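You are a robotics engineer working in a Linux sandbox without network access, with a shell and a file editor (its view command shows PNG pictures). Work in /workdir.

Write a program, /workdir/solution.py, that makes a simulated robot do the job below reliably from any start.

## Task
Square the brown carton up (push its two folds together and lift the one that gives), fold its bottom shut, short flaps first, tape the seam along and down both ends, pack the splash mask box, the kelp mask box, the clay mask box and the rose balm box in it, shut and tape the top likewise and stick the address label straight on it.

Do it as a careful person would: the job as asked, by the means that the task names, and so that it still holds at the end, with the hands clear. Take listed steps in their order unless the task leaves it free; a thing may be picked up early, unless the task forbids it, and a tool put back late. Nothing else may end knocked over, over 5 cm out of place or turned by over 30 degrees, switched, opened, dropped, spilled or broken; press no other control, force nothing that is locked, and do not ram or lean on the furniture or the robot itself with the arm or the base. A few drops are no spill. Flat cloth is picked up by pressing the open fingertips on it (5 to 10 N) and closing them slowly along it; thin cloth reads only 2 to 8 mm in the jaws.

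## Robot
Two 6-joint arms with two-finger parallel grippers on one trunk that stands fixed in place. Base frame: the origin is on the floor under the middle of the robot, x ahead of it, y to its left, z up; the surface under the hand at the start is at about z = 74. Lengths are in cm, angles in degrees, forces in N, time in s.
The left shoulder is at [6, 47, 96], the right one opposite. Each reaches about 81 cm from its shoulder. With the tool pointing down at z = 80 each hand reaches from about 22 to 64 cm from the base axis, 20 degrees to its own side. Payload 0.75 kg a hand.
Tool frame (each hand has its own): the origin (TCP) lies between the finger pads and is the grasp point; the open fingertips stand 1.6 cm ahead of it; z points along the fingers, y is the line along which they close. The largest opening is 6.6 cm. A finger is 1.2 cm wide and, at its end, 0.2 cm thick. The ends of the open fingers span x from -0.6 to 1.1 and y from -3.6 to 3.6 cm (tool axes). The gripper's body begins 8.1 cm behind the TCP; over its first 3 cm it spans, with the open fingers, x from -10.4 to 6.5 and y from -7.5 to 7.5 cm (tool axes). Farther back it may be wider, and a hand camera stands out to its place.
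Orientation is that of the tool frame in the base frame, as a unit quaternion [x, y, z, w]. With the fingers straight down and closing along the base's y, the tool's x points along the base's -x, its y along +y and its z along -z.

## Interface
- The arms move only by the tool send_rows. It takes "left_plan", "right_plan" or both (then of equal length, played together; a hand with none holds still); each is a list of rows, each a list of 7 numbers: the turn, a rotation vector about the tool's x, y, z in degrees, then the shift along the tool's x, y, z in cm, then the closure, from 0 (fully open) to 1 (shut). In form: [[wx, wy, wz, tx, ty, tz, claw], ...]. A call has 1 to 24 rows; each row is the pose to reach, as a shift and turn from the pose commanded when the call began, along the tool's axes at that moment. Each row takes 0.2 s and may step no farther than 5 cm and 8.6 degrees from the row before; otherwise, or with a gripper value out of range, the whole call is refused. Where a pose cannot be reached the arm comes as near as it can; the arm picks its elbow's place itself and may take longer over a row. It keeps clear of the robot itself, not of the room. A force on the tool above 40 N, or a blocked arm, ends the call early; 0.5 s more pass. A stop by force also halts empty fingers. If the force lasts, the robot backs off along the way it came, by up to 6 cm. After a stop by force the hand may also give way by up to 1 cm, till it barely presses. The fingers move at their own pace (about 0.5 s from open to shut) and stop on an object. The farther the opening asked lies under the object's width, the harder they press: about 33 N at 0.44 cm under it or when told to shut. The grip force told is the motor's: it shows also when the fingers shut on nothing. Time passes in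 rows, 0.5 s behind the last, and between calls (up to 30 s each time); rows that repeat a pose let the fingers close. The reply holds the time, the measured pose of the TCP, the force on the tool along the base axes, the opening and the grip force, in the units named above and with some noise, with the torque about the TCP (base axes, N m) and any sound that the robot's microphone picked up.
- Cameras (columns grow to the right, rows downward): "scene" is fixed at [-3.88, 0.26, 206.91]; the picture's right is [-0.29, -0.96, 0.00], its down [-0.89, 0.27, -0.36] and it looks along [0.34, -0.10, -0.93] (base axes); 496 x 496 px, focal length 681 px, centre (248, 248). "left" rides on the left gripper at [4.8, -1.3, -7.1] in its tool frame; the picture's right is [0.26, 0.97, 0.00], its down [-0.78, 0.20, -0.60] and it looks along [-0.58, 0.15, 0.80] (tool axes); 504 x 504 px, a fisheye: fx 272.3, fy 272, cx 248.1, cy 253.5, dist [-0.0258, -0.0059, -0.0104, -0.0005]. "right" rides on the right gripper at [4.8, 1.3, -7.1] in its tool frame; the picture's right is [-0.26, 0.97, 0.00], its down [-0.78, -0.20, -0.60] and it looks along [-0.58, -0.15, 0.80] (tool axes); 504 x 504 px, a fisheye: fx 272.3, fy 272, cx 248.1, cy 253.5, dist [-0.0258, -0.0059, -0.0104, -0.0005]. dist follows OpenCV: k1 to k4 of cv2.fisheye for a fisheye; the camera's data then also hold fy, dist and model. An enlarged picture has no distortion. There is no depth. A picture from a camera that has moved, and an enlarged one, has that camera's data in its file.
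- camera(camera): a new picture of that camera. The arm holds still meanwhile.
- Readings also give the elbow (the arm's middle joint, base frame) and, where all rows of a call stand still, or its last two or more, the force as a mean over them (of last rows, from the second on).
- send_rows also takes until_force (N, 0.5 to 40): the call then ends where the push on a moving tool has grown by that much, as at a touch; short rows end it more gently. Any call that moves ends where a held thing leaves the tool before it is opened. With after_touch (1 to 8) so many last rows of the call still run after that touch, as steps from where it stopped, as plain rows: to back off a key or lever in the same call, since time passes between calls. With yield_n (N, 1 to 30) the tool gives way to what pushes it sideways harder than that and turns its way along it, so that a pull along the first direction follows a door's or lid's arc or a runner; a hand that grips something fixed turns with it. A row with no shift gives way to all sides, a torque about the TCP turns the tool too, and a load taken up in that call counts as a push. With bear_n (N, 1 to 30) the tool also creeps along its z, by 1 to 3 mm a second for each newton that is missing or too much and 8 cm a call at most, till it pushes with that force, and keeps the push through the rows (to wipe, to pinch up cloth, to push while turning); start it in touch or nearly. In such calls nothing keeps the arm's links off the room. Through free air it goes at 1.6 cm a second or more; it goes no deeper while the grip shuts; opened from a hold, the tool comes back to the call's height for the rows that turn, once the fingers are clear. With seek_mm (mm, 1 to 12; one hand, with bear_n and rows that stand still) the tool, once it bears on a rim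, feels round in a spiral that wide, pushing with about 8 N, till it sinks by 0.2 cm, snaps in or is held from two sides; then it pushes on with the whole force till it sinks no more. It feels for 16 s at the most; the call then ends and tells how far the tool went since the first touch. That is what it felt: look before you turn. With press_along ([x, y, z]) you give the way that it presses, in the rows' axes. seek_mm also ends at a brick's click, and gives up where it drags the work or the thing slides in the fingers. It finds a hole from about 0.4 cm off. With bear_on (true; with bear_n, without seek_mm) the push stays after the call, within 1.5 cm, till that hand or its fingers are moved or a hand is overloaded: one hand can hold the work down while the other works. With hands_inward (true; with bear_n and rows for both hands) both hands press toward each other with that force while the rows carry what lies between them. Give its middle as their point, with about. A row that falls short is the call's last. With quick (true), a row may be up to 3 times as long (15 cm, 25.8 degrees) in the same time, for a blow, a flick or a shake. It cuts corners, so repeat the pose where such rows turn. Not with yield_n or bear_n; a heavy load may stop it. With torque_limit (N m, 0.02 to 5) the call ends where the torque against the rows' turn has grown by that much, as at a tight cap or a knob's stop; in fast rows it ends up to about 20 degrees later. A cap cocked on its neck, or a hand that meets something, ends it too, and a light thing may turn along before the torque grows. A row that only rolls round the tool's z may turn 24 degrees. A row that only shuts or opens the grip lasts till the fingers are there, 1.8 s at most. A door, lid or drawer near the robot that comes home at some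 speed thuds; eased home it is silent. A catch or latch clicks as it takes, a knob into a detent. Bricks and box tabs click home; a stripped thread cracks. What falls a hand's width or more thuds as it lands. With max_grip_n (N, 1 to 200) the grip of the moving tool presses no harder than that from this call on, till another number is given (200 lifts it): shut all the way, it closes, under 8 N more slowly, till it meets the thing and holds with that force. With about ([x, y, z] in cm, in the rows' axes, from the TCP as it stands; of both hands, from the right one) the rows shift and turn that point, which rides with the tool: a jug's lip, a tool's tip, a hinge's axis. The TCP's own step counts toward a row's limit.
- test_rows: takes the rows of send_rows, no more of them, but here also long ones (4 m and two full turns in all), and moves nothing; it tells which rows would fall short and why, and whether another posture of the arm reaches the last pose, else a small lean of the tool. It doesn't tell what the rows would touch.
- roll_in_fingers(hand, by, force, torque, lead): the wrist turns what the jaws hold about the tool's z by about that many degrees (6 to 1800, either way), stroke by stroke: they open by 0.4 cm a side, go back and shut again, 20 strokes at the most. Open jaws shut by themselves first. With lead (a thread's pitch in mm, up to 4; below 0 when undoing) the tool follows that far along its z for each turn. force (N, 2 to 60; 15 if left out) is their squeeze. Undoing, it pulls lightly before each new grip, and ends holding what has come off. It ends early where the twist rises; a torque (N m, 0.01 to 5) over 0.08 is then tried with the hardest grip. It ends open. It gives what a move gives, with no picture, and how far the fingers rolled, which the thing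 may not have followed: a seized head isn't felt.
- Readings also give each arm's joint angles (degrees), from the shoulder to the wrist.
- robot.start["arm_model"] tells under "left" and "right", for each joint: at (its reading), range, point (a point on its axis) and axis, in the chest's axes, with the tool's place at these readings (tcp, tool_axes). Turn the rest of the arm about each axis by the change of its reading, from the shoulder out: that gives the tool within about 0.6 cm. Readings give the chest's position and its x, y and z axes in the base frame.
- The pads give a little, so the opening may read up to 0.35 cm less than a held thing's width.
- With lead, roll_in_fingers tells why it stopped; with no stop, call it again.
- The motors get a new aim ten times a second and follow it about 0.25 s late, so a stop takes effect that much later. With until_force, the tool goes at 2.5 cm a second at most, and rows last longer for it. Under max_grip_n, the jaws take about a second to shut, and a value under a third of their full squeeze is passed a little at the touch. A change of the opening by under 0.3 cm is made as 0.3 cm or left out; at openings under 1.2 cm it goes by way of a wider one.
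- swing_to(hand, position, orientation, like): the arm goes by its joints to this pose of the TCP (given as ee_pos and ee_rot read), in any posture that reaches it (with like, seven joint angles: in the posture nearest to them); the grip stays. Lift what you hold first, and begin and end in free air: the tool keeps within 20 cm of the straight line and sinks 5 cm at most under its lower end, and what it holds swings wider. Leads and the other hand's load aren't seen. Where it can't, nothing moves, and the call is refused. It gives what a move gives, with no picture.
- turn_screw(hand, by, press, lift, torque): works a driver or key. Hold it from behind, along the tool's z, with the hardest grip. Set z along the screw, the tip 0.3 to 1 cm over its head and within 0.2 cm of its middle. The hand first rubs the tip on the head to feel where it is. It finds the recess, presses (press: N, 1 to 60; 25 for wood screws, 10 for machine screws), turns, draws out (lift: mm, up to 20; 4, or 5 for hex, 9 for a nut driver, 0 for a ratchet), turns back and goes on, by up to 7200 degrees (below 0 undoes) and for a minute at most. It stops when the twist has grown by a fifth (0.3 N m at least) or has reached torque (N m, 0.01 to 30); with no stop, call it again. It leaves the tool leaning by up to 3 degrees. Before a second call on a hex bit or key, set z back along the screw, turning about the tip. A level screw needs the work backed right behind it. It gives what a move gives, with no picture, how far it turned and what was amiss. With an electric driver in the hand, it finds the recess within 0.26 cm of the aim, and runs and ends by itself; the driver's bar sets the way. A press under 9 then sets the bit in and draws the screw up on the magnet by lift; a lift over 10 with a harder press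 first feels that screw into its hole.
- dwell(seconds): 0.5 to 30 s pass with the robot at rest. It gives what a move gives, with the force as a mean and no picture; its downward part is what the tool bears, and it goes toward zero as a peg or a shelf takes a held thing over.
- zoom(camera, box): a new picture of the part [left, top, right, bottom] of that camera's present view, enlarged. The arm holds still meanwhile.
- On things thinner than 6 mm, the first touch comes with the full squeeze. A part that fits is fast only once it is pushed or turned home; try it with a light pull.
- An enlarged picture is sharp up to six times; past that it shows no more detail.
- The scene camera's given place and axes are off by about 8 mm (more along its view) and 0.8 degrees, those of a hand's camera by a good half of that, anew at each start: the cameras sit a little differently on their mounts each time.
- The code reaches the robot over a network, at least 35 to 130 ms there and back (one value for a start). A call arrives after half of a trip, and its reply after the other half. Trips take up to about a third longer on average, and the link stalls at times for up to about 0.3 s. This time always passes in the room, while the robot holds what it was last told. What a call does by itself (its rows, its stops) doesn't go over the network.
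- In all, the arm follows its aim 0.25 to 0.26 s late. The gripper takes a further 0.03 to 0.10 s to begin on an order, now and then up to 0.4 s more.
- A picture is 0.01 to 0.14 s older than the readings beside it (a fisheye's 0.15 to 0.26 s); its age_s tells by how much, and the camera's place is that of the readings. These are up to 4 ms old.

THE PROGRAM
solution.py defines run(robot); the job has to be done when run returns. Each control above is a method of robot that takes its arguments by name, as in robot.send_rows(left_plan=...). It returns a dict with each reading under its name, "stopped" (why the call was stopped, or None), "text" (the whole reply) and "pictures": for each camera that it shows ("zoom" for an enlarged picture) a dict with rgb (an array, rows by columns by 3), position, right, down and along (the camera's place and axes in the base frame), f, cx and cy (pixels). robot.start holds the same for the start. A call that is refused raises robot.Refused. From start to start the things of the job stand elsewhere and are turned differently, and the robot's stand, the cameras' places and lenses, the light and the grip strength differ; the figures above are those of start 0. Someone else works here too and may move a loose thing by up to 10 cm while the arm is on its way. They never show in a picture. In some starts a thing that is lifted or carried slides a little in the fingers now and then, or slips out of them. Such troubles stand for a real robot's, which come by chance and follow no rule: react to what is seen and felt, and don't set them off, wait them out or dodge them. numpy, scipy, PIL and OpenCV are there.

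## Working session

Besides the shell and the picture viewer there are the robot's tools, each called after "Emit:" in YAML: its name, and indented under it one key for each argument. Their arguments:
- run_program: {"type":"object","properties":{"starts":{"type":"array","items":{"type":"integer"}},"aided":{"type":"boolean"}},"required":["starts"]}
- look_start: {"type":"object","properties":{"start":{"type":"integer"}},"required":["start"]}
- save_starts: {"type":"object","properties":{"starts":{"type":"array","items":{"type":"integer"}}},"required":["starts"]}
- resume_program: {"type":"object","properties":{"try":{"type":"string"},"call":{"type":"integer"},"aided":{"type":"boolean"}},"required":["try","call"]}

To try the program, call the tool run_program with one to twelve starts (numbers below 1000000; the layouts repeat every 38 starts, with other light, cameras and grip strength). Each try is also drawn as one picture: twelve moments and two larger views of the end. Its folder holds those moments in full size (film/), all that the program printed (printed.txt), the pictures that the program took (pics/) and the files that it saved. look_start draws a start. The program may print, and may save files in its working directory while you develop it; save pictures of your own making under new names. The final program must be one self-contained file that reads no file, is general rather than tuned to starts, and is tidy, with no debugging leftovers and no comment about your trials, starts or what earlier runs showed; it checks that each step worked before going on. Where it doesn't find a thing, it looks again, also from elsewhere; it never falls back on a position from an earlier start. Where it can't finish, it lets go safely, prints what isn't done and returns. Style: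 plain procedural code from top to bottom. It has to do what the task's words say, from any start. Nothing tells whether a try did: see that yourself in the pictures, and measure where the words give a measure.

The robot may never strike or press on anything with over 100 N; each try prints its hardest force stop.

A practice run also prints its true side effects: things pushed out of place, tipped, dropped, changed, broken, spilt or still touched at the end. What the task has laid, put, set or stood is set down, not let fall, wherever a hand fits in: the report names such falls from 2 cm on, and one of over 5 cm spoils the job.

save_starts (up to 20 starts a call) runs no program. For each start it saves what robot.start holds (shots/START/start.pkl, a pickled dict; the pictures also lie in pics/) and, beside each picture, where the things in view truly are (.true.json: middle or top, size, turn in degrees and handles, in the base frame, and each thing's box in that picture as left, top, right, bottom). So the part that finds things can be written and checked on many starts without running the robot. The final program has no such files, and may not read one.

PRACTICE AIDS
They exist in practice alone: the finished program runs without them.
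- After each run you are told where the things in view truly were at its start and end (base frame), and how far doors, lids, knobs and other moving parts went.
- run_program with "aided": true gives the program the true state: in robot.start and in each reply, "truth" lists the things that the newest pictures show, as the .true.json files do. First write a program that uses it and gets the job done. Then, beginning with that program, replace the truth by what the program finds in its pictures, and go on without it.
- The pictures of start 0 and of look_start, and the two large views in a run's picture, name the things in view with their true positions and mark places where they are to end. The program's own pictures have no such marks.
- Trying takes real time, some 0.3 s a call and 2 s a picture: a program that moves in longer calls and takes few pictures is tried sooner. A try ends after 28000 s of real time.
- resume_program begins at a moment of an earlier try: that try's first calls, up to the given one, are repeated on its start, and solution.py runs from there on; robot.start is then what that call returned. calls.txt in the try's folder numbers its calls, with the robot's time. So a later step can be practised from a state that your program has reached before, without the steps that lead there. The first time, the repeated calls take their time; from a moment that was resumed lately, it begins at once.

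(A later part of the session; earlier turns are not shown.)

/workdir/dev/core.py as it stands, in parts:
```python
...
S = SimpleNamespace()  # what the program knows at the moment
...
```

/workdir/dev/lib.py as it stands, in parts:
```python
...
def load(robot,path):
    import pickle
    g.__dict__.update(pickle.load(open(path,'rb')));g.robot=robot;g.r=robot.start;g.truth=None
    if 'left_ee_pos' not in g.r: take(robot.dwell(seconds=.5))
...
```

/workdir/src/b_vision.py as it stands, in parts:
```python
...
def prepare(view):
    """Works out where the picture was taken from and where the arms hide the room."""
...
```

```bash
cd /workdir && cat src/a_motion.py
```

```text
"""Sets a flat carton up, tapes its bottom, packs four boxes, tapes its top and labels it.

Lengths are in cm, angles in degrees, forces in N. All places are true places in the base frame:
the joints' zero errors and the cameras' mounts are measured first and allowed for from then on.
"""
from types import SimpleNamespace

import cv2
import numpy as np
from scipy.sparse import coo_matrix
from scipy.sparse.csgraph import connected_components
from scipy.linalg import block_diag
from scipy.spatial import ConvexHull
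from scipy.spatial.transform import Rotation

X, Y, Z = np.eye(3)
TABLE = 74.0
SIDE = {'left': 1, 'right': -1}
HANDS = tuple(SIDE)
S = SimpleNamespace()  # what the program knows at the moment


class Failed(Exception):
    """A step that can't be finished."""


# ---------------------------------------------------------------- geometry

def vec(*values):
    return np.array(values, float)


def norm(v):
    return float(np.linalg.norm(v))


def unit(v):
    return v / np.linalg.norm(v, axis=-1, keepdims=True)


def sin(angle):
    return np.sin(np.radians(angle))


def cos(angle):
    return np.cos(np.radians(angle))


def wrap(angle, period=360):
    return (angle + period / 2) % period - period / 2


def heading(yaw):
    return vec(cos(yaw), sin(yaw), 0)


def yaw_of(v):
    return float(np.degrees(np.arctan2(v[1], v[0])))


def turn(rotvec):
    return Rotation.from_rotvec(rotvec, degrees=True).as_matrix()


def rotvec(matrix):
    return Rotation.from_matrix(matrix).as_rotvec(degrees=True)


def about_y(angle):
    c, s = cos(angle), sin(angle)
    return np.array([[c, 0, s], [0, 1, 0], [-s, 0, c]])


def about_z(angle):
    c, s = cos(angle), sin(angle)
    return np.array([[c, -s, 0], [s, c, 0], [0, 0, 1]])


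def tool(along, x):
    """The tool's axes with the fingers pointing `along` and the camera's side toward `x`."""
    z = unit(along)
    y = unit(np.cross(z, x))
    return np.column_stack([np.cross(y, z), y, z])


def jaws(along, y):
    """The tool's axes with the fingers pointing `along` and closing along `y`."""
    return tool(along, np.cross(y, along))


def by_tip(tip, axes):
    """The tool's pose that puts the middle of the fingertips at `tip`."""
    return tip - axes @ TIP, axes


# ---------------------------------------------------------------- the arms

TIP = vec(0.25, 0, 1.6)
UPPER, FORE, WRIST = vec(5.95, 0, 30), 30.0, 20.0
REACH = norm(UPPER) + FORE
LIMITS = np.array([[-175, 175], [-104, 70], [2, 178], [-175, 175], [-105, 126], [-175, 175]])
FRICTION = vec(0.33, 0.68, 0.52, 0.25, 0.25, 0.35)  # how far each joint trails its aim
STIFFNESS = vec(1.4, 5.4, 4.5, 0.68, 1.6, 0.4)  # N m a degree


def shoulder(hand):
    return vec(6, 47 * SIDE[hand], 96)


def chain(hand, q):
    """The tool's pose, the joints' axes and a point on each axis."""
    s, base = -SIDE[hand], shoulder(hand)
    r1 = about_z(s * q[0])
    elbow = base + r1 @ about_y(q[1]) @ UPPER
    r3 = r1 @ about_y(q[1] + q[2])
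    wrist = elbow + r3[:, 2] * FORE
    r4 = r3 @ about_z(s * q[3])
    axes = r4 @ about_y(q[4]) @ about_z(s * q[5])
    return ((wrist + axes[:, 2] * WRIST, axes),
            np.array([s * Z, r1[:, 1], r1[:, 1], s * r3[:, 2], r4[:, 1], s * axes[:, 2]]),
            np.array([base, base, elbow, wrist, wrist, wrist]))


def forward(hand, q):
    return chain(hand, q)[0]


def slack(hand, pose):
    """How much farther the arm could stretch at this pose."""
    return REACH - norm(pose[0] - WRIST * pose[1][:, 2] - shoulder(hand))


def inverse(hand, pose):
    """The joint angles for both postures of the wrist; an arm that falls short is stretched."""
    s, upper = -SIDE[hand], norm(UPPER)
    w = pose[0] - WRIST * pose[1][:, 2] - shoulder(hand)
    d = min(norm(w), REACH - 0.01)
    crank = np.arctan2(UPPER[0], UPPER[2])
    q2 = np.arctan2(norm(w[:2]), w[2]) - np.arccos((upper ** 2 + d * d - FORE ** 2) / (2 * upper * d))
    q3 = np.arccos((d * d - upper ** 2 - FORE ** 2) / (2 * upper * FORE))
    m = (about_z(yaw_of(w)) @ about_y(np.degrees(q2 + q3))).T @ pose[1]
    return [np.degrees([s * np.arctan2(w[1], w[0]), q2 - crank, q3 + crank,
                        s * np.arctan2(f * m[1, 2], f * m[0, 2]), f * np.arccos(np.clip(m[2, 2], -1, 1)),
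                        s * np.arctan2(f * m[2, 1], -f * m[2, 0])]) for f in (1, -1)]


def nearest(hand, pose, like):
    return min(inverse(hand, pose), key=lambda q: np.abs(q - like).sum())


def margin(q):
    return min((q - LIMITS[:, 0]).min(), (LIMITS[:, 1] - q).min())


def levers(hand, q):
    """How the fingertips shift (m) for a radian of each joint."""
    (place, axes), joint_axes, points = chain(hand, q)
    return np.cross(joint_axes, place + axes @ TIP - points) / 100


def read_joints(hand, reply):
    return np.delete(np.array(reply[hand + '_joint angles'], float), 2)


def read_pose(hand, reply):
    return vec(*reply[hand + '_ee_pos']), Rotation.from_quat(reply[hand + '_ee_rot']).as_matrix()


def true_pose(hand, reply, zero):
    """Where the tool is, given the joints' zero errors."""
    q = read_joints(hand, reply)
    (p, axes), (p0, axes0), (p1, axes1) = read_pose(hand, reply), forward(hand, q), forward(hand, q + zero)
    return p + p1 - p0, axes1 @ axes0.T @ axes


def joints(hand):
    return read_joints(hand, S.reply) + S.zero[hand]


def pose_of(hand):
    return true_pose(hand, S.reply, S.zero[hand])


def tip_of(hand):
    place, axes = pose_of(hand)
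    return place + axes @ TIP


def lag(hand):
    return S.aim[hand][0] - pose_of(hand)[0]


def width(hand):
    return S.reply[hand + '_width']


def take(reply):
    S.reply = reply
    S.heard += reply.get('heard') or ''


def begin(robot):
    S.robot, S.reply, S.heard = robot, robot.start, ''
    S.zero = {hand: np.zeros(6) for hand in HANDS}
    S.mount = {camera: np.zeros(6) for camera in HANDS + ('scene',)}
    S.claw = {hand: 0.0 for hand in HANDS}
    S.aim, S.order, S.lead, S.push = {}, {}, {}, {}
    for hand in HANDS:
        forget(hand)


def forget(hand):
    """Takes the hand's present pose for its aim."""
    S.aim[hand], S.order[hand] = pose_of(hand), read_pose(hand, S.reply)
    S.lead[hand], S.push[hand] = np.zeros(6), np.zeros(3)


def order_for(hand, q, lead, push):
    """The pose to command so that the soft joints come to q while the fingertips give that push."""
    return forward(hand, q - S.zero[hand] + lead + levers(hand, q) @ push / STIFFNESS)


def between(a, b, n):
    swing = rotvec(b[1] @ a[1].T)
    return [(a[0] + (b[0] - a[0]) * k / n, turn(swing * k / n) @ a[1]) for k in range(1, n + 1)]


def count_steps(a, b, step, angle):
    return max(1, int(np.ceil(max(norm(b[0] - a[0]) / step, norm(rotvec(b[1] @ a[1].T)) / angle) - 1e-6)))


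def send(paths, claws=None, pushes=None, **options):
    """Plays a list of poses for each hand together; pushes are eased in. False if it was stopped."""
    n = max(len(path) for path in paths.values())
    S.claw.update(claws or {})
    rows = {hand: [] for hand in paths}
    last = {hand: (nearest(hand, S.aim[hand], joints(hand)), S.order[hand]) for hand in paths}
    for k in range(n):
        now = {}
        for hand, path in paths.items():
            q = nearest(hand, path[min(k, len(path) - 1)], last[hand][0])
            S.lead[hand] = np.clip(S.lead[hand] + 3 * (q - last[hand][0]), -FRICTION, FRICTION)
            if pushes and hand in pushes:
                S.push[hand] = S.push[hand] + (pushes[hand] - S.push[hand]) / (n - k)
            now[hand] = q, order_for(hand, q, S.lead[hand], S.push[hand])
        parts = max(count_steps(last[hand][1], now[hand][1], 4.9, 8.5) for hand in paths)
        for hand in paths:
            rows[hand] += between(last[hand][1], now[hand][1], parts)
        last = now
    for first in range(0, len(next(iter(rows.values()))), 24):
        plans = {}
        for hand in paths:
            (place, axes), part = S.order[hand], rows[hand][first:first + 24]
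            plans[hand + '_plan'] = [[*rotvec(axes.T @ a).tolist(), *(axes.T @ (p - place)).tolist(),
                                      float(S.claw[hand])] for p, a in part]
            S.order[hand] = part[-1]
        take(S.robot.send_rows(**plans, **options))
        if S.reply['stopped']:
            for hand in HANDS:
                forget(hand)
            return False
    S.aim.update({hand: path[-1] for hand, path in paths.items()})
    return True


def move(goals, step=4.0, angle=7.0, hold=0, **options):
    """Moves the hands together on straight lines; each goal is a pose or a list of poses."""
    goals = {hand: goal if isinstance(goal, list) else [goal] for hand, goal in goals.items()}
    paths = {hand: [S.aim[hand]] for hand in goals}
    for poses in zip(*goals.values()):
        n = max(count_steps(path[-1], pose, step, angle) for path, pose in zip(paths.values(), poses))
        for path, pose in zip(paths.values(), poses):
            path += between(path[-1], pose, n)
    return send({hand: path[1:] + path[-1:] * hold for hand, path in paths.items()}, **options)


def shifted(pose, by):
    return pose[0] + by, pose[1]


def shift(hand, by, **options):
    return move({hand: shifted(S.aim[hand], by)}, **options)


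def grip(hand, claw):
    send({hand: [S.aim[hand]]}, {hand: claw})


def dwell(seconds):
    take(S.robot.dwell(seconds=seconds))


def settle(*hands, within=0.15, tries=3):
    """Takes up the lag of hands that stand in free air."""
    for _ in range(tries):
        off = [hand for hand in hands if norm(lag(hand)) > within
               or norm(rotvec(S.aim[hand][1] @ pose_of(hand)[1].T)) > 0.8]
        if not off:
            return
        for hand in off:
            q = nearest(hand, pose_of(hand), joints(hand))
            S.order[hand] = order_for(hand, q, S.lead[hand], S.push[hand])
            rest = nearest(hand, S.aim[hand], q) - q
            S.lead[hand] = np.where(np.abs(rest) > 0.08, FRICTION * np.sign(rest), S.lead[hand])
        send({hand: [S.aim[hand]] for hand in off})


def go(goals, **options):
    """Moves through free air and ends on the spot."""
    if not move(goals, **options):
        raise Failed('a hand met something on its way')
    settle(*goals)


def needed_push(hand, most):
    """The push that would take up the hand's lag."""
    arm = levers(hand, joints(hand))
    give = 100 * arm.T @ np.diag(np.radians(1 / STIFFNESS)) @ arm
    push = S.push[hand] + 0.8 * np.linalg.solve(give + 0.08 * np.eye(3), lag(hand))
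    return push * min(1, most / (norm(push) + 1e-9))


def work(goals, most, step=1.0, angle=5.0):
    """Follows lists of poses against a load, with the push that it takes but `most` at the most."""
    for poses in zip(*goals.values()):
        if not move(dict(zip(goals, poses)), step, angle, pushes={h: needed_push(h, most) for h in goals}):
            return False
    return True


def ease(*hands):
    """Takes the push off."""
    send({hand: [S.aim[hand]] * 2 for hand in hands}, pushes={hand: np.zeros(3) for hand in hands})


def joint_path(hand, a, b):
    n = 1
    while True:
        path = [forward(hand, a + (b - a) * k / n) for k in range(n + 1)]
        if all(count_steps(p, q, 4.2, 7.5) == 1 for p, q in zip(path, path[1:])):
            return path[1:]
        n += 1 + n // 4


def swing(hand, q):
    """Goes through free air by the joints; the robot itself plans a way past a straight wrist."""
    now = nearest(hand, S.aim[hand], joints(hand))
    if now[4] * q[4] > 0 and min(abs(now[4]), abs(q[4])) > 12:
        if not send({hand: joint_path(hand, now, q)}):
            raise Failed('a hand met something on its way')
        return
    order = order_for(hand, q, 0, S.push[hand])
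    take(S.robot.swing_to(hand=hand, position=order[0].tolist(),
                          orientation=Rotation.from_matrix(order[1]).as_quat().tolist(),
                          like=np.insert(q, 2, 0).tolist()))
    S.aim[hand], S.order[hand], S.lead[hand] = forward(hand, q), order, np.zeros(6)
```

```bash
cd /workdir && cat src/b_vision.py dev/dev.py dev/mk.sh
```

```text
# ---------------------------------------------------------------- solids

def solid(points):
    """The convex hull of some points: its corners, its faces' planes and its edges."""
    points = np.array(points, float)
    hull = ConvexHull(points)
    edges = [(*points[np.intersect1d(hull.simplices[i], hull.simplices[j])],
              hull.equations[i, :3], hull.equations[j, :3])
             for i, others in enumerate(hull.neighbors) for j in others
             if i < j and hull.equations[i, :3] @ hull.equations[j, :3] < 0.9999]
    return SimpleNamespace(corners=points, planes=np.unique(hull.equations.round(5), axis=0),
                           edges=np.array(edges))


def corners(xs, ys, zs):
    return [(x, y, z) for x in xs for y in ys for z in zs]


def block(xs, ys, zs):
    return solid(corners(xs, ys, zs))


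def drum(x, y, radius, zs, sides=20):
    return solid([(x + radius * cos(a), y + radius * sin(a), z)
                  for a in np.arange(sides) * 360 / sides for z in zs])


def first_hit(parts, origin, rays):
    """How far each ray goes till it meets one of the parts, each a solid with its place and axes."""
    hit = np.full(len(rays), np.inf)
    for shape, place, axes in parts:
        height = shape.planes[:, :3] @ (axes.T @ (origin - place)) + shape.planes[:, 3]
        slope = rays @ (axes @ shape.planes[:, :3].T) + 1e-12
        t = -height / slope
        enter, leave = np.where(slope < 0, t, -np.inf).max(1), np.where(slope > 0, t, np.inf).min(1)
        hit = np.where((enter < leave) & (enter > 0), np.minimum(hit, enter), hit)
    return hit


FINGER = {s: solid(corners((-0.8, 1.3), (-0.2 * s, 0.5 * s), (1.8,))
                   + corners((-2.9, 2.9), (-0.2 * s, 3.6 * s), (-4,))
                   + corners((-3.2, 3.2), (-0.2 * s, 4.4 * s), (-8,))) for s in (1, -1)}
PALM = [block((-3.5, 3.5), (-7.5, 7.5), (-11, -7.6)), block((-10.4, -3), (-2.6, 2.6), (-13.5, -8)),
        block((-3.5, 3.5), (-3.5, 3.5), (-23, -11)), block((3.5, 6.5), (-3, 3), (-9.5, -7))]
LINK = block((-4.5, 4.5), (-4.5, 4.5), (-3, 33))


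def hand_parts(pose, opening):
    place, axes = pose
    return [(FINGER[s], place + axes[:, 1] * s * opening / 2, axes) for s in (1, -1)] \
        + [(shape, place, axes) for shape in PALM]


def arm_parts(camera, reply):
    """The arms as that camera sees them."""
    parts = []
    for hand in HANDS:
        pose, joint_axes, points = chain(hand, read_joints(hand, reply) + S.zero[hand])
        parts += hand_parts(pose, reply[hand + '_width'])[:-1 if hand == camera else None]
        parts += [(LINK, a, jaws(b - a, joint_axes[1])) for a, b in (points[1:3], points[2:4])]
    return parts


# ---------------------------------------------------------------- cameras

def place_camera(view, zero, mount):
    """The camera's true place and axes, given the errors of the joints and of its mount."""
    if view.camera == 'scene':
        return view.told[0] + mount[:3], turn(mount[3:]) @ view.told[1]
    place, axes = read_pose(view.camera, view.reply)
    true_place, true_axes = true_pose(view.camera, view.reply, zero)
    return (true_place + true_axes @ (axes.T @ (view.told[0] - place) + mount[:3]),
            true_axes @ turn(mount[3:]) @ axes.T @ view.told[1])


def prepare(view):
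    """Works out where the picture was taken from and where the arms hide the room."""
    view.origin, view.axes = place_camera(view, S.zero.get(view.camera), S.mount[view.camera])
    height, breadth = view.rgb.shape[:2]
    grid = np.stack(np.meshgrid(np.arange(2, breadth, 4), np.arange(2, height, 4)), -1)
    depth = first_hit(arm_parts(view.camera, view.reply), view.origin, rays_of(view, grid.reshape(-1, 2)))
    depth = np.minimum(depth, 1000).reshape(grid.shape[:2]).astype(np.float32)
    if view.dist is not None:
        depth[np.linalg.norm(grid - view.centre, axis=-1) > 272] = 0
    view.depth = cv2.erode(depth, np.ones((3, 3), np.uint8))
    view.tone = cv2.GaussianBlur(np.log(view.rgb.astype(np.float32) + 30), (0, 0), 0.7)
    return view


def picture(camera, box=None):
    if box is None:
        data = S.robot.camera(camera=camera)['pictures'][camera]
    else:
        data = S.robot.zoom(camera=camera, box=[int(round(v)) for v in box])['pictures']['zoom']
    axes = Rotation.from_matrix(np.column_stack([data['right'], data['down'], data['along']])).as_matrix()
    return prepare(SimpleNamespace(
        camera=camera, rgb=np.array(data['rgb']), told=(vec(*data['position']), axes),
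        reply={key: value for key, value in S.reply.items() if key.startswith(HANDS)},
        focal=vec(data['f'], data.get('fy') or data['f']), centre=vec(data['cx'], data['cy']),
        dist=data['dist'] if data.get('model') == 'fisheye' else None))


def overview(middle, radius):
    """An enlarged picture of that part of the room from the scene camera."""
    size = S.scene.rgb.shape[0]
    half = min(radius * S.scene.focal[0] / norm(middle - S.scene.origin), size / 2 - 1)
    spot = np.clip(project(S.scene, middle), half, size - half)
    return picture('scene', [*(spot - half), *(spot + half)])


def bulge(view, angle):
    return 1 + sum(k * angle ** (2 * i + 2) for i, k in enumerate(view.dist))


def project(view, points):
    q = (points - view.origin) @ view.axes
    if view.dist is None:
        return view.centre + view.focal * q[..., :2] / np.maximum(q[..., 2:], 1e-3)
    radius = np.linalg.norm(q[..., :2], axis=-1, keepdims=True) + 1e-9
    angle = np.minimum(np.arctan2(radius, q[..., 2:]), 1.35)
    return view.centre + view.focal * q[..., :2] / radius * angle * bulge(view, angle)


def rays_of(view, pixels):
    q = (pixels - view.centre) / view.focal
    if view.dist is None:
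        return unit(np.column_stack([q, np.ones(len(q))])) @ view.axes.T
    angle = radius = np.linalg.norm(q, axis=-1, keepdims=True) + 1e-9
    for _ in range(8):
        angle = np.minimum(radius / bulge(view, angle), 1.35)
    return np.hstack([q / radius * np.sin(angle), np.cos(angle)]) @ view.axes.T


def sample(image, pixels):
    pixels = (pixels - 0.5).astype(np.float32)
    return cv2.remap(image, pixels[..., 0], pixels[..., 1], cv2.INTER_LINEAR, borderMode=cv2.BORDER_REPLICATE)


def in_sight(view, points, pixels):
    inside = ((pixels > 3) & (pixels < vec(*view.rgb.shape[1::-1]) - 3)).all(-1)
    cell = np.clip(pixels // 4, 0, vec(*view.depth.shape[::-1]) - 1).astype(int)
    return inside & (view.depth[cell[..., 1], cell[..., 0]] > np.linalg.norm(points - view.origin, axis=-1))


def looking(hand, eye, target, up=Z):
    """The tool's pose that puts the hand's camera at `eye`, facing `target`."""
    s = SIDE[hand]
    axes = tool(target - eye, -up) @ tool(vec(-0.58, 0.15 * s, 0.8), vec(-0.78, 0.2 * s, -0.6)).T
    return eye - axes @ vec(4.8, -1.3 * s, -7.1), axes


# ---------------------------------------------------------------- calibration

AWAY = vec(-20, -20, 105, 0, 85, 0)
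SURVEY = [(47, -24, 138, -47, 45, -13), (76, 40, 51, -28, 94, 30), (70, 26, 56, -11, 69, 107),
          (62, 52, 34, -53, 93, -35), (68, 39, 51, -62, 72, -134), (30, 10, 80, 0, 75, -40),
          (4, 32, 68, 49, 110, -24), (7, 35, 50, 54, 106, 28), (6, 16, 91, 73, 72, 56),
          (-3, -15, 144, 79, 65, -26), (13, -31, 144, 56, 53, -12), (8, -12, 100, 0, 100, 8)]


def features(view):
    mask = cv2.resize((view.depth > 900).astype(np.uint8), view.rgb.shape[1::-1])
    finder = cv2.SIFT_create(1500, contrastThreshold=0.015, enable_precise_upscale=True)
    spots, looks = finder.detectAndCompute(cv2.cvtColor(view.rgb, cv2.COLOR_RGB2GRAY), mask)
    if len(spots) < 2:
        return np.zeros((2, 2)), np.zeros((2, 128), np.float32)
    return np.array([spot.pt for spot in spots]) + 0.5, np.sqrt(looks / looks.sum(1, keepdims=True))


def link_features(views, found, tolerance, ratio):
    """Chains like features whose rays meet: the view, the landmark and the ray of each sighting."""
    rays = [rays_of(view, spots) for view, (spots, _) in zip(views, found)]
    first = np.cumsum([0] + [len(r) for r in rays])
    links = []
    for a in range(len(views)):
        for b in range(a):
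            likeness = found[a][1] @ found[b][1].T
            i, j = np.arange(len(likeness)), likeness.argmax(1)
            best, mutual = likeness[i, j], likeness.argmax(0)[j] == i
            likeness[i, j] = -1
            keep = mutual & (1 - best < ratio ** 2 * (1 - likeness.max(1)))
            i, j = i[keep], j[keep]
            u, v, base = rays[a][i], rays[b][j], views[b].origin - views[a].origin
            uv = (u * v).sum(1)
            s = (u @ base - uv * (v @ base)) / np.maximum(1 - uv ** 2, 1e-6)
            t = s * uv - v @ base
            gap = np.linalg.norm(u * s[:, None] - v * t[:, None] - base, axis=1)
            keep = (s > 5) & (t > 5) & (gap < np.radians(tolerance) * (s + t))
            if keep.sum() >= 4:
                links.append([i[keep] + first[a], j[keep] + first[b]])
    if not links:
        raise Failed('the cameras show too little to measure the arms by')
    links = np.hstack(links)
    mark = connected_components(coo_matrix((np.ones(links.shape[1]), links), (first[-1],) * 2), False)[1]
    owner = np.repeat(np.arange(len(views)), np.diff(first))
    count, distinct = np.bincount(mark), np.bincount(np.unique(mark * 100 + owner) // 100)
    keep = (count[mark] >= 3) & (distinct[mark] >= 0.8 * count[mark])
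    owner = owner[keep]
    own_rays = np.einsum('ni,nij->nj', np.vstack(rays)[keep], np.array([v.axes for v in views])[owner])
    return owner, np.unique(mark[keep], return_inverse=True)[1], own_rays


def totals(index, values, shape):
    out = np.zeros(shape + values.shape[1:])
    np.add.at(out, index, values)
    return out


def split_errors(x):
    return {'left': x[:6], 'right': x[6:12]}, {'left': x[12:18], 'right': x[18:24], 'scene': x[24:]}


def adjust(views, owner, mark, own_rays, x, tolerances):
    """Bundle adjustment of the landmarks, the joints' zero errors and the cameras' mounts."""
    spread = np.r_[[0.8, 0.6, 0.5, 2, 2, 2] * 2, ([0.4] * 3 + [0.25] * 3) * 2, [0.7] * 6]

    def cameras(errors):
        zero, mount = split_errors(errors)
        poses = [place_camera(view, zero.get(view.camera), mount[view.camera]) for view in views]
        return np.array([pose[0] for pose in poses]), np.array([pose[1] for pose in poses])

    origins, axes = cameras(x)
    effect = np.column_stack([
        np.hstack([o - origins, rotvec(a @ axes.swapaxes(1, 2))]).ravel() / 0.01
        for o, a in map(cameras, x + 0.01 * np.eye(len(x)))])
    n, m, points = mark.max() + 1, len(views), None
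    for tolerance in np.radians(tolerances):
        origins, axes = cameras(x)
        start, ray = origins[owner], np.einsum('nij,nj->ni', axes[owner], own_rays)
        if points is None:
            across = np.eye(3) - ray[:, :, None] * ray[:, None]
            points = np.linalg.solve(totals(mark, across, (n,)) + 1e-7 * np.eye(3),
                                     totals(mark, across @ start[..., None], (n,)))[..., 0]
        distance = np.linalg.norm(points[mark] - start, axis=1)[:, None]
        toward = (points[mark] - start) / distance
        miss = (toward - ray)[..., None]
        weight = 1 / (tolerance ** 2 + (miss ** 2).sum(1, keepdims=True))
        by_point = (np.eye(3) - toward[:, :, None] * toward[:, None]) / distance[..., None]
        by_view = np.concatenate([-by_point, np.radians(np.cross(np.eye(3), ray[:, None]))], 2)
        point_t, view_t = by_point.swapaxes(1, 2) * weight, by_view.swapaxes(1, 2) * weight
        own = totals(mark, point_t @ by_point, (n,))
        own = np.linalg.inv(own + 1e-4 * np.eye(3) * (1 + np.trace(own, axis1=1, axis2=2))[:, None, None])
        pull = totals(mark, point_t @ miss, (n,))
        shared = totals((owner, mark), view_t @ by_point, (m, n))
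        passed, shared = (a.swapaxes(1, 2).reshape(6 * m, -1) for a in (shared @ own, shared))
        normal = block_diag(*totals(owner, view_t @ by_view, (m,))) - passed @ shared.T
        slope = totals(owner, view_t @ miss, (m,)).ravel() - passed @ pull.ravel()
        change = -np.linalg.solve(effect.T @ normal @ effect + np.diag(spread ** -2),
                                  effect.T @ slope + x / spread ** 2)
        x = x + change
        points = points - (own @ (pull + (shared.T @ effect @ change).reshape(n, 3, 1)))[..., 0]
    return x, points, np.linalg.norm(miss[..., 0], axis=1) < np.radians(0.25)


def solve_errors(views):
    found = [features(view) for view in views]
    x = np.zeros(30)
    for links, tolerances in (((6, 0.75), np.geomspace(3, 0.12, 12)), ((0.3, 0.88), np.geomspace(0.3, 0.1, 8))):
        owner, mark, own_rays = link_features(views, found, *links)
        x, points, fits = adjust(views, owner, mark, own_rays, x, tolerances)
        S.zero, S.mount = split_errors(x)
        for view in views:
            prepare(view)
    S.landmarks = points[np.bincount(mark, fits) >= 4]
    return np.bincount(owner, fits, len(views))


def calibrate():
    """Looks at the table from many postures and works out the errors of the arms and cameras."""
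    for hand in HANDS:
        swing(hand, AWAY)
    S.scene = picture('scene')
    views = [S.scene, overview(vec(55, 0, TABLE), 28)]
    for nudge in (0, 5):
        for hand in HANDS:
            for q in SURVEY:
                swing(hand, vec(*q) + nudge * vec(0, -1, 0, 1, 0, 1))
                dwell(0.5)
                views.append(picture(hand))
            swing(hand, AWAY)
        good = solve_errors(views) >= 25
        for hand in HANDS:
            forget(hand)
        seen = [view.camera for view, ok in zip(views, good) if ok]
        if 'scene' in seen and min(seen.count(hand) for hand in HANDS) >= 7:
            return views
    raise Failed('the cameras show too little to measure the arms by')


# ======== dev only
import pickle,time
np.set_printoptions(precision=2,suppress=True,linewidth=170)
def save(name='state'):
    pickle.dump({k:v for k,v in S.__dict__.items() if k not in ('robot','reply')},open(name+'.pkl','wb'));print('SAVED',name,S.reply['t'])
def load(robot,path):
    S.__dict__.update(pickle.load(open('/workdir/runs/'+path,'rb')));S.robot=robot;S.reply=robot.start
    if 'left_ee_pos' not in S.reply: dwell(.5)
def slim(v):
    return SimpleNamespace(**{k:x for k,x in v.__dict__.items() if k not in ('tone','depth')})
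def truth(cams=('scene',)):
    t={}
    for c in cams: t.update({k['name']:k for k in S.robot.camera(camera=c).get('truth') or []})
    return t
def status(h,tag=''):
    print(f"{tag} t{S.reply['t']} {h[0]} tip{tip_of(h)} lag{lag(h)} r{rotvec(pose_of(h)[1]@S.aim[h][1].T).round(1)} push{S.push[h].round(1)} F{vec(*S.reply[h+'_contact_force'])} w{width(h)} q{joints(h).round(0)}",(S.reply['stopped'] or '')[:30])
_take=take
def take(r):
    _take(r)
    odd={k:v for k,v in r.items() if k not in ('text','pictures','truth','t') and v is not None and not any(w in k for w in ('ee_','force','torque','width','joint','elbow','chest','still press','stops so far','stopped in'))}
    if odd and odd!={'heard':'rip'}: print('  !',r['t'],str(odd)[:170])
#!/bin/bash
# usage: mk.sh < experiment
cd /workdir; cat src/*.py dev/dev.py > dev/core.py; cat dev/core.py - > solution.py; python3 -m py_compile solution.py
```

```bash
cd /workdir && cat dev/lib.py | sed -n 1,330p | grep -n "def " ; sed -n '/^def carton/,/^def /p' dev/lib.py | head -40; sed -n '/^def gun_frame/,$p' dev/lib.py | head -70; python3 - <<'E'
import pickle,sys
sys.path.insert(0,'dev')
v,t=pickle.load(open('runs/068_start9/views.pkl','rb'))
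for k,x in t.items(): print(k,x)
E
nproc; free -g
```

```text
9:def V(*a): return np.array(a,float)
10:def unit(v): v=np.asarray(v,float); return v/np.linalg.norm(v)
11:def rot(axis,deg): return Rot.from_rotvec(unit(axis)*np.radians(deg)).as_matrix()
12:def rv(M): return np.degrees(Rot.from_matrix(M).as_rotvec())
13:def from_rv(v): return Rot.from_rotvec(np.radians(v)).as_matrix()
14:def frame(z,y=None,x=None):
20:def down(yaw=0): return rot(Z,yaw)@DOWN
21:def fk(hand,q):
27:def ik(hand,p,T):
42:def margin(q): return min((q-LIM[:,0]).min(),(LIM[:,1]-q).min())
45:def take(r):
50:def pos(h): return np.array(g.r[h+'_ee_pos'],float)
51:def ori(h): return Rot.from_quat(g.r[h+'_ee_rot']).as_matrix()
52:def joints(h): return np.delete(np.array(g.r[h+'_joint angles'],float),2)
53:def force(h): return np.array(g.r[h+'_contact_force'],float)
54:def width(h): return g.r[h+'_width']
56:def near_ik(h,p,T,q0):
59:def init(robot,claw=None):
65:def status(h,tag=''):
68:def interp(a,b,n):
71:def steps(a,b,step,turn):
74:def sag(h,q,F):
77:def with_lead(h,path,comp,F):
86:def send(paths,claws=None,comp=True,push=None,**kw):
123:def route(h,wps,step=4.,turn=7.):
129:def move(h,p=None,T=None,claw=None,step=4.,turn=7.,hold=0,**kw):
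132:def shift(h,d,**kw): return move(h,g.des[h][0]+np.asarray(d,float),**kw)
133:def grip(h,c,**kw): return send({h:[g.des[h]]},{h:c},**kw)
134:def sync(h):
138:def settle(*hands,tol=.15,tries=3):
149:def here(h):
151:def goto(h,p,T=None,tol=.15,tries=3,**kw):
155:def swing(h,p,T,like=None):
159:def pic(cam):
162:def zoom(cam,box):
165:def camR(c): return np.c_[c['right'],c['down'],c['along']]
166:def project(c,P):
173:def rays(c,uv):
182:def onplane(c,uv,z):
184:def zoom_at(c,cam,P,half):
188:def things(tr=None):
191:def cam_pose(h,eye,target,up):
197:def both(wl,wr,step=4.,turn=7.,claws=None,hold=0,**kw):
206:def tell(tag='',cam='scene'):
214:def save(name='state'):
217:def load(robot,path):
221:def jpath(h,q0,q1,step=4.,turn=8.):
227:def azel(az,pitch): return V(np.cos(np.radians(az))*np.cos(np.radians(pitch)),np.sin(np.radians(az))*np.cos(np.radians(pitch)),-np.sin(np.radians(pitch)))
228:def best(h,p,Ts):
233:def jmove(h,p,T,claw=None):
239:def touch(h,d,f=6,step=.4):
241:def test(h,poses):
244:def carton0(s):
249:def cframe(c,yaw):
252:def bear(h,d,f,path=None,n=4,**kw):
257:def park():
259:def jac(h,q):
265:def thing0(s,name):
270:def carry(h,c,yaw,c2,yaw2,z=76.6):
274:def gun_frame(t):
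277:    def res(w):
282:def gun(tag=''):
289:def gframe(d,lean):
291:def gpose(roller,d,lean):
293:def turn_about(pose,point,axis,deg):
295:def gun_fit(tag=''):
298:def carton(tag='',cams=('scene',),quiet=False):
319:def compliance(h):
321:def correct(h,fmax,gain=.8,P=np.eye(3)):
324:def servo(wps,fmax,step=1.,turn=5.,gain=.8,**kw):
329:def relax(*hands):
def carton0(s):
    import json,glob
    for f in glob.glob(f'/workdir/shots/{s}/pics/000_*.true.json'):
        for t in json.load(open(f))['things']:
            if t['name']=='brown carton': return V(*t['centre'][:2],74),t['yaw']
def cframe(c,yaw):
def carton(tag='',cams=('scene',),quiet=False):
    """true middle of the carton and its axes u (length), v (to the top), n (front to back wall)"""
    t={}
    for cam in cams: pic(cam);t.update(things())
    th=None
    for n,s in (('left wall',1),('right wall',1),('back wall',-1)):
        if 'brown carton '+n in t: a=t['brown carton '+n]['now'];th=a if s>0 else 180-a
    r=np.radians(90 if th is None else th);c,s=np.cos(r),np.sin(r)
    W={'front':V(0,0,0),'back':V(14.9*c,0,14.9*s+.37),'left':V(-11+7.45*c-.185*s,0,.185+7.45*s+.185*c),'right':V(11+7.45*c+.185*s,0,.185+7.45*s-.185*c)}
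    A=[];B=[];ang={}
    for n,v in t.items():
        w=n.split()
        if n=='brown carton': A.append(W['front']);B.append(v['centre'])
        elif n.startswith('brown carton') and w[-1]=='wall': A.append(W[w[2]]);B.append(v['centre'])
        elif n.startswith('brown carton') and w[-1]=='flap':
            A.append(W[w[2]]+Y*(5.55 if w[2] in ('front','back') else 5.2)*(1 if w[3]=='top' else -1));B.append(v['pivot']);ang[w[3][0]+w[2][0].replace('b','k')]=round(v['now'])
    if len(A)<3: print(tag,'carton not seen',ang);return None
    A=np.array(A);B=np.array(B);U,S,Vt=np.linalg.svd((B-B.mean(0)).T@(A-A.mean(0)));M=U@np.diag([1,1,np.linalg.det(U@Vt)])@Vt
    mid=B.mean(0)+M@(W['back']/2-A.mean(0))
    if not quiet: print(tag,g.r['t'],'mid',mid.round(1),'u',M[:,0].round(2),'v',M[:,1].round(2),'th',th,' '.join(f'{k}={v}' for k,v in sorted(ang.items())),'' if S[1]>5 else 'POOR')
    g.ang=ang;return mid,M
def compliance(h):
def gun_frame(t):
    from scipy.optimize import least_squares
    d=V(*t['handles'][0])-V(*t['centre']);best_=None
    def res(w):
        M=from_rv(w);A=M[:,0];y=azel(t['yaw'],0)
        return np.r_[(M@V(-9.34,-1.7,0)-d)/.05,(np.degrees(np.arccos(np.clip(M[2,2],-1,1)))-t['tilt'])/.3,(A[0]*y[1]-A[1]*y[0])/(.005*np.hypot(*A[:2])+.002)]
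    r=least_squares(res,rv(ori('right')@g.K.T))
    return V(*t['centre']),from_rv(r.x)
def gun(tag=''):
    for cam in ('scene','right'):
        pic(cam);t=things().get('red tape gun')
        if t:
            c,M=gun_frame(t);T=ori('right');M0=T@g.K.T
            print(tag,g.r['t'],'roller',c+M@RP,'err',M0.T@(c+M@RP-pos('right'))-(RP-g.GP),'grip',M0.T@(c+M@g.GP-pos('right')),'rot',rv(M0.T@M).round(1),'axis',M[:,2]);return c,M
RP=V(14.15,-5.1,0)
def gframe(d,lean):
    r=np.radians(lean);A=-Z*np.cos(r)-d*np.sin(r);B=-d*np.cos(r)+Z*np.sin(r);return np.c_[A,B,np.cross(A,B)]
def gpose(roller,d,lean):
    M=gframe(d,lean);return roller+M@(g.GP-RP),M@g.K
def turn_about(pose,point,axis,deg):
    M=rot(axis,deg);return point+M@(pose[0]-point),M@pose[1]
def gun_fit(tag=''):
    c,M=gun(tag);T=ori('right');M0=T@g.K.T;w=rv(M0.T@M);w[0]=0
    M=M0@from_rv(w);g.K=M.T@T;g.GP=M.T@(pos('right')-c)
def carton(tag='',cams=('scene',),quiet=False):
    """true middle of the carton and its axes u (length), v (to the top), n (front to back wall)"""
    t={}
    for cam in cams: pic(cam);t.update(things())
    th=None
    for n,s in (('left wall',1),('right wall',1),('back wall',-1)):
        if 'brown carton '+n in t: a=t['brown carton '+n]['now'];th=a if s>0 else 180-a
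    r=np.radians(90 if th is None else th);c,s=np.cos(r),np.sin(r)
    W={'front':V(0,0,0),'back':V(14.9*c,0,14.9*s+.37),'left':V(-11+7.45*c-.185*s,0,.185+7.45*s+.185*c),'right':V(11+7.45*c+.185*s,0,.185+7.45*s-.185*c)}
    A=[];B=[];ang={}
    for n,v in t.items():
        w=n.split()
        if n=='brown carton': A.append(W['front']);B.append(v['centre'])
        elif n.startswith('brown carton') and w[-1]=='wall': A.append(W[w[2]]);B.append(v['centre'])
        elif n.startswith('brown carton') and w[-1]=='flap':
            A.append(W[w[2]]+Y*(5.55 if w[2] in ('front','back') else 5.2)*(1 if w[3]=='top' else -1));B.append(v['pivot']);ang[w[3][0]+w[2][0].replace('b','k')]=round(v['now'])
    if len(A)<3: print(tag,'carton not seen',ang);return None
    A=np.array(A);B=np.array(B);U,S,Vt=np.linalg.svd((B-B.mean(0)).T@(A-A.mean(0)));M=U@np.diag([1,1,np.linalg.det(U@Vt)])@Vt
    mid=B.mean(0)+M@(W['back']/2-A.mean(0))
    if not quiet: print(tag,g.r['t'],'mid',mid.round(1),'u',M[:,0].round(2),'v',M[:,1].round(2),'th',th,' '.join(f'{k}={v}' for k,v in sorted(ang.items())),'' if S[1]>5 else 'POOR')
    g.ang=ang;return mid,M
def compliance(h):
    J=jac(h,joints(h))[:3];return 100*J@np.diag(np.radians(1/STIFF))@J.T
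def correct(h,fmax,gain=.8,P=np.eye(3)):
    F=g.push[h]+gain*P@np.linalg.solve(compliance(h)+.08*np.eye(3),P@(g.des[h][0]-pos(h)))
    return F*min(1,fmax/(np.linalg.norm(F)+1e-9))
def servo(wps,fmax,step=1.,turn=5.,gain=.8,**kw):
    """wps: list of {hand:(p,T)}; the push that each arm needs is learnt from its lag"""
    for w in wps:
        if not send({h:route(h,[w[h]],step,turn) for h in w},push={h:correct(h,fmax,gain) for h in w},**kw): return False
    return True
def relax(*hands):
    send({h:[g.des[h]]*2 for h in hands},push={h:np.zeros(3) for h in hands})
brown carton {'name': 'brown carton', 'centre': [45.2, -33.2, 74.2], 'size': [22.0, 11.1, 0.4], 'yaw': -79.0, 'tilt': 0, 'foot_top_z': [74.0, 74.3]}
splash mask box {'name': 'splash mask box', 'centre': [36.7, -11.5, 76.3], 'size': [15.0, 4.7, 4.7], 'yaw': -5.0, 'tilt': 0, 'foot_top_z': [74.0, 78.7]}
brown carton inside {'name': 'brown carton inside', 'top': [40.3, -34.1, 81.8], 'size': [20.8, 13.8], 'yaw': -79.0}
kelp mask box {'name': 'kelp mask box', 'centre': [58.1, -8.1, 75.8], 'size': [10.5, 5.5, 3.6], 'yaw': 170.0, 'tilt': 0, 'foot_top_z': [74.0, 77.6]}
clay mask box {'name': 'clay mask box', 'centre': [42.9, 2.9, 76.3], 'size': [5.6, 5.6, 4.6], 'yaw': -45.0, 'tilt': 0, 'foot_top_z': [74.0, 78.6]}
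rose balm box {'name': 'rose balm box', 'centre': [32.9, 10.0, 75.6], 'size': [7.8, 4.8, 3.2], 'yaw': -100.0, 'tilt': 0, 'foot_top_z': [74.0, 77.2]}
address label {'name': 'address label', 'centre': [54.6, 7.0, 81.5], 'size': [7.6, 11.4, 0.0], 'yaw': -96.0, 'tilt': 0, 'foot_top_z': [81.4, 81.6]}
brown carton back bottom flap {'name': 'brown carton back bottom flap', 'centre': [38.8, -49.7, 75.1], 'handles': [[36.5, -53.7, 75.1]], 'moves': 'turns', 'axis': [0.19, -0.98, 0.0], 'pivot': [42.5, -48.9, 75.1], 'now': 0.0, 'shut_open': [90.0, 0.0]}
brown carton back wall {'name': 'brown carton back wall', 'centre': [48.0, -47.9, 75.1], 'moves': 'turns', 'axis': [-0.98, -0.19, 0.0], 'pivot': [50.0, -58.7, 74.9], 'now': 178.0, 'shut_open': [90.0, 0.0]}
bamboo tray {'name': 'bamboo tray', 'centre': [47.7, 50.2, 75.5], 'size': [22.4, 31.0, 3.0], 'yaw': -90.0, 'tilt': 0, 'foot_top_z': [74.0, 77.0]}
kelp oil vial {'name': 'kelp oil vial', 'centre': [34.7, 34.2, 76.8], 'size': [2.4, 2.4, 5.6], 'yaw': -90.0, 'tilt': 0, 'foot_top_z': [74.0, 79.6]}
brown carton front bottom flap {'name': 'brown carton front bottom flap', 'centre': [36.0, -34.9, 74.2], 'handles': [[32.4, -32.0, 74.2]], 'moves': 'turns', 'axis': [-0.19, 0.98, 0.0], 'pivot': [39.7, -34.2, 74.2], 'now': 0.0, 'shut_open': [90.0, 0.0]}
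pink massage stone {'name': 'pink massage stone', 'centre': [48.2, 31.8, 78.5], 'size': [0.7, 5.2, 7.0], 'yaw': -90.0, 'tilt': 0, 'foot_top_z': [75.0, 82.0]}
white clay brush {'name': 'white clay brush', 'centre': [54.5, 31.7, 81.0], 'size': [2.2, 2.2, 13.0], 'yaw': -90.0, 'tilt': 0, 'foot_top_z': [74.5, 87.5]}
brown carton left bottom flap {'name': 'brown carton left bottom flap', 'centre': [35.7, -31.4, 74.8], 'handles': [[33.2, -34.3, 74.9]], 'moves': 'turns', 'axis': [0.19, -0.98, 0.03], 'pivot': [39.4, -30.7, 74.8], 'now': 0.0, 'shut_open': [90.0, 0.0]}
brown carton back top flap {'name': 'brown carton back top flap', 'centre': [57.2, -46.2, 75.1], 'handles': [[60.1, -45.6, 75.1]], 'moves': 'turns', 'axis': [-0.19, 0.98, 0.0], 'pivot': [53.4, -46.9, 75.1], 'now': 0.0, 'shut_open': [90.0, 0.0]}
small pink bowl {'name': 'small pink bowl', 'centre': [38.2, 26.7, 75.8], 'size': [4.8, 4.8, 3.6], 'yaw': -90.0, 'tilt': 0, 'foot_top_z': [74.0, 77.6]}
drying stand {'name': 'drying stand', 'centre': [53.7, 31.7, 75.5], 'size': [4.0, 17.0, 3.0], 'yaw': -90.0, 'tilt': 0, 'foot_top_z': [74.0, 77.0]}
jade face roller {'name': 'jade face roller', 'centre': [60.1, 31.8, 80.8], 'size': [5.0, 2.1, 12.5], 'yaw': -90.0, 'tilt': 0, 'foot_top_z': [74.5, 87.0]}
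label feeder {'name': 'label feeder', 'centre': [57.2, 6.7, 77.7], 'size': [12.0, 11.8, 7.5], 'yaw': -96.0, 'tilt': 0, 'foot_top_z': [74.0, 81.5]}
brown carton left wall {'name': 'brown carton left wall', 'centre': [44.5, -29.7, 74.8], 'moves': 'turns', 'axis': [-0.98, -0.19, 0.0], 'pivot': [45.9, -37.1, 74.9], 'now': 2.0, 'shut_open': [90.0, 0.0]}
red tape gun {'name': 'red tape gun', 'centre': [57.5, -71.3, 76.9], 'size': [30.7, 12.5, 5.8], 'yaw': -9.0, 'tilt': 0, 'foot_top_z': [74.0, 79.8], 'handles': [[48.0, -71.6, 76.9]]}
brown carton left top flap {'name': 'brown carton left top flap', 'centre': [53.4, -28.1, 74.8], 'handles': [[56.3, -27.5, 74.8]], 'moves': 'turns', 'axis': [-0.19, 0.98, -0.03], 'pivot': [49.6, -28.8, 74.8], 'now': 0.0, 'shut_open': [90.0, 0.0]}
brown carton front top flap {'name': 'brown carton front top flap', 'centre': [54.4, -31.4, 74.2], 'handles': [[57.3, -30.9, 74.2]], 'moves': 'turns', 'axis': [0.19, -0.98, 0.0], 'pivot': [50.6, -32.1, 74.2], 'now': 0.0, 'shut_open': [90.0, 0.0]}
carton leaflet {'name': 'carton leaflet', 'centre': [76.7, -38.1, 87.3], 'size': [42.0, 19.3, 26.5], 'yaw': -95.0, 'tilt': 0, 'foot_top_z': [74.0, 100.5]}
2
               total        used        free      shared  buff/cache   available
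Mem:               3           0           3           0           0           3
Swap:              0           0           0
```

View /workdir/start0/pics/000_scene.png

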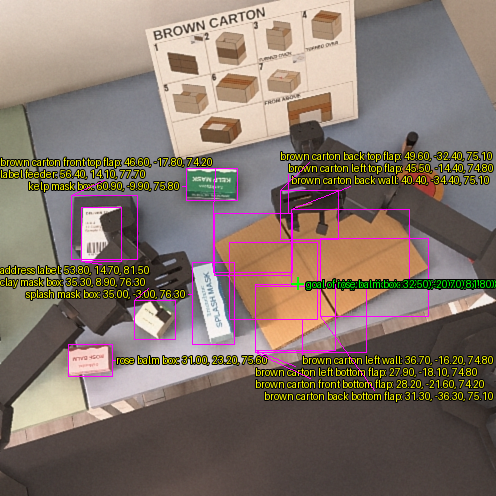

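```bash
cd /workdir && cat dev/io2.py | head -30; cat > dev/off.py <<'E'
# offline helpers
import sys,glob,pickle,time
exec(''.join(open(f).read() for f in sorted(glob.glob('/workdir/src/*.py'))))
np.set_printoptions(precision=2,suppress=True,linewidth=170)
def case(run):
    st=pickle.load(open(f'/workdir/runs/{run}/state.pkl','rb'));S.__dict__.update(st)
    views,t=pickle.load(open(f'/workdir/runs/{run}/views.pkl','rb'))
    return [prepare(v) for v in views],t
def mont(ims,cols,path='/workdir/view/a.png',size=None):
    if size: ims=[cv2.resize(i,(size,int(size*i.shape[0]/i.shape[1])),interpolation=cv2.INTER_AREA) for i in ims]
    h=max(i.shape[0] for i in ims);w=max(i.shape[1] for i in ims);rows=-(-len(ims)//cols)
    out=np.zeros((rows*h,cols*w,3),np.uint8)
    for k,i in enumerate(ims):
        if i.ndim==2: i=np.dstack([i]*3)
        out[k//cols*h:k//cols*h+i.shape[0],k%cols*w:k%cols*w+i.shape[1]]=i
    cv2.imwrite(path,out[...,::-1])
E
python3 - <<'E'
exec(open('dev/off.py').read())
v,t=case('068_start12')
mont([x.rgb for x in v[:2]+v[2:14:2]+v[14:26:3]],4,size=400)
print([x.rgb.shape for x in v[:3]])
E
```

```text
import json,sys,numpy as np,cv2
sys.path.insert(0,'/workdir/dev')
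from lib import *
def loadpic(path):
    d=json.load(open(path.replace('.png','.json')))
    c={k:(np.array(v,float) if isinstance(v,list) else v) for k,v in d.items()}
    c['rgb']=cv2.imread(path)[...,::-1].copy();return c
def ortho(c,O,A,B,ra,rb,s=20):
    """image with A up and B to the left"""
    a=np.arange(ra[1],ra[0],-1/s);b=np.arange(rb[1],rb[0],-1/s)
    P=O+a[:,None,None]*A+b[None,:,None]*B;u=project(c,P).astype(np.float32)
    im=cv2.remap(c['rgb'],u[...,0]-.5,u[...,1]-.5,cv2.INTER_CUBIC)
    im=np.ascontiguousarray(im)
    for k in range(int(np.ceil(ra[0])),int(ra[1])+1):
        y=int((ra[1]-k)*s);cv2.line(im,(0,y),(8 if k%5 else im.shape[1],y),(255,255,0),1)
        if k%5==0: cv2.putText(im,str(k),(10,y-2),0,.4,(255,255,0))
    for k in range(int(np.ceil(rb[0])),int(rb[1])+1):
        x=int((rb[1]-k)*s);cv2.line(im,(x,0),(x,8 if k%5 else im.shape[0]),(255,255,0),1)
        if k%5==0: cv2.putText(im,str(k),(x+2,20),0,.4,(255,255,0))
    return im
def show(ims,path='/workdir/view/a.png'):
    h=max(i.shape[0] for i in ims)
    cv2.imwrite(path,np.hstack([np.pad(i,((0,h-i.shape[0]),(0,4),(0,0))) for i in ims])[...,::-1])
[(496, 496, 3), (496, 496, 3), (504, 504, 3)]
```

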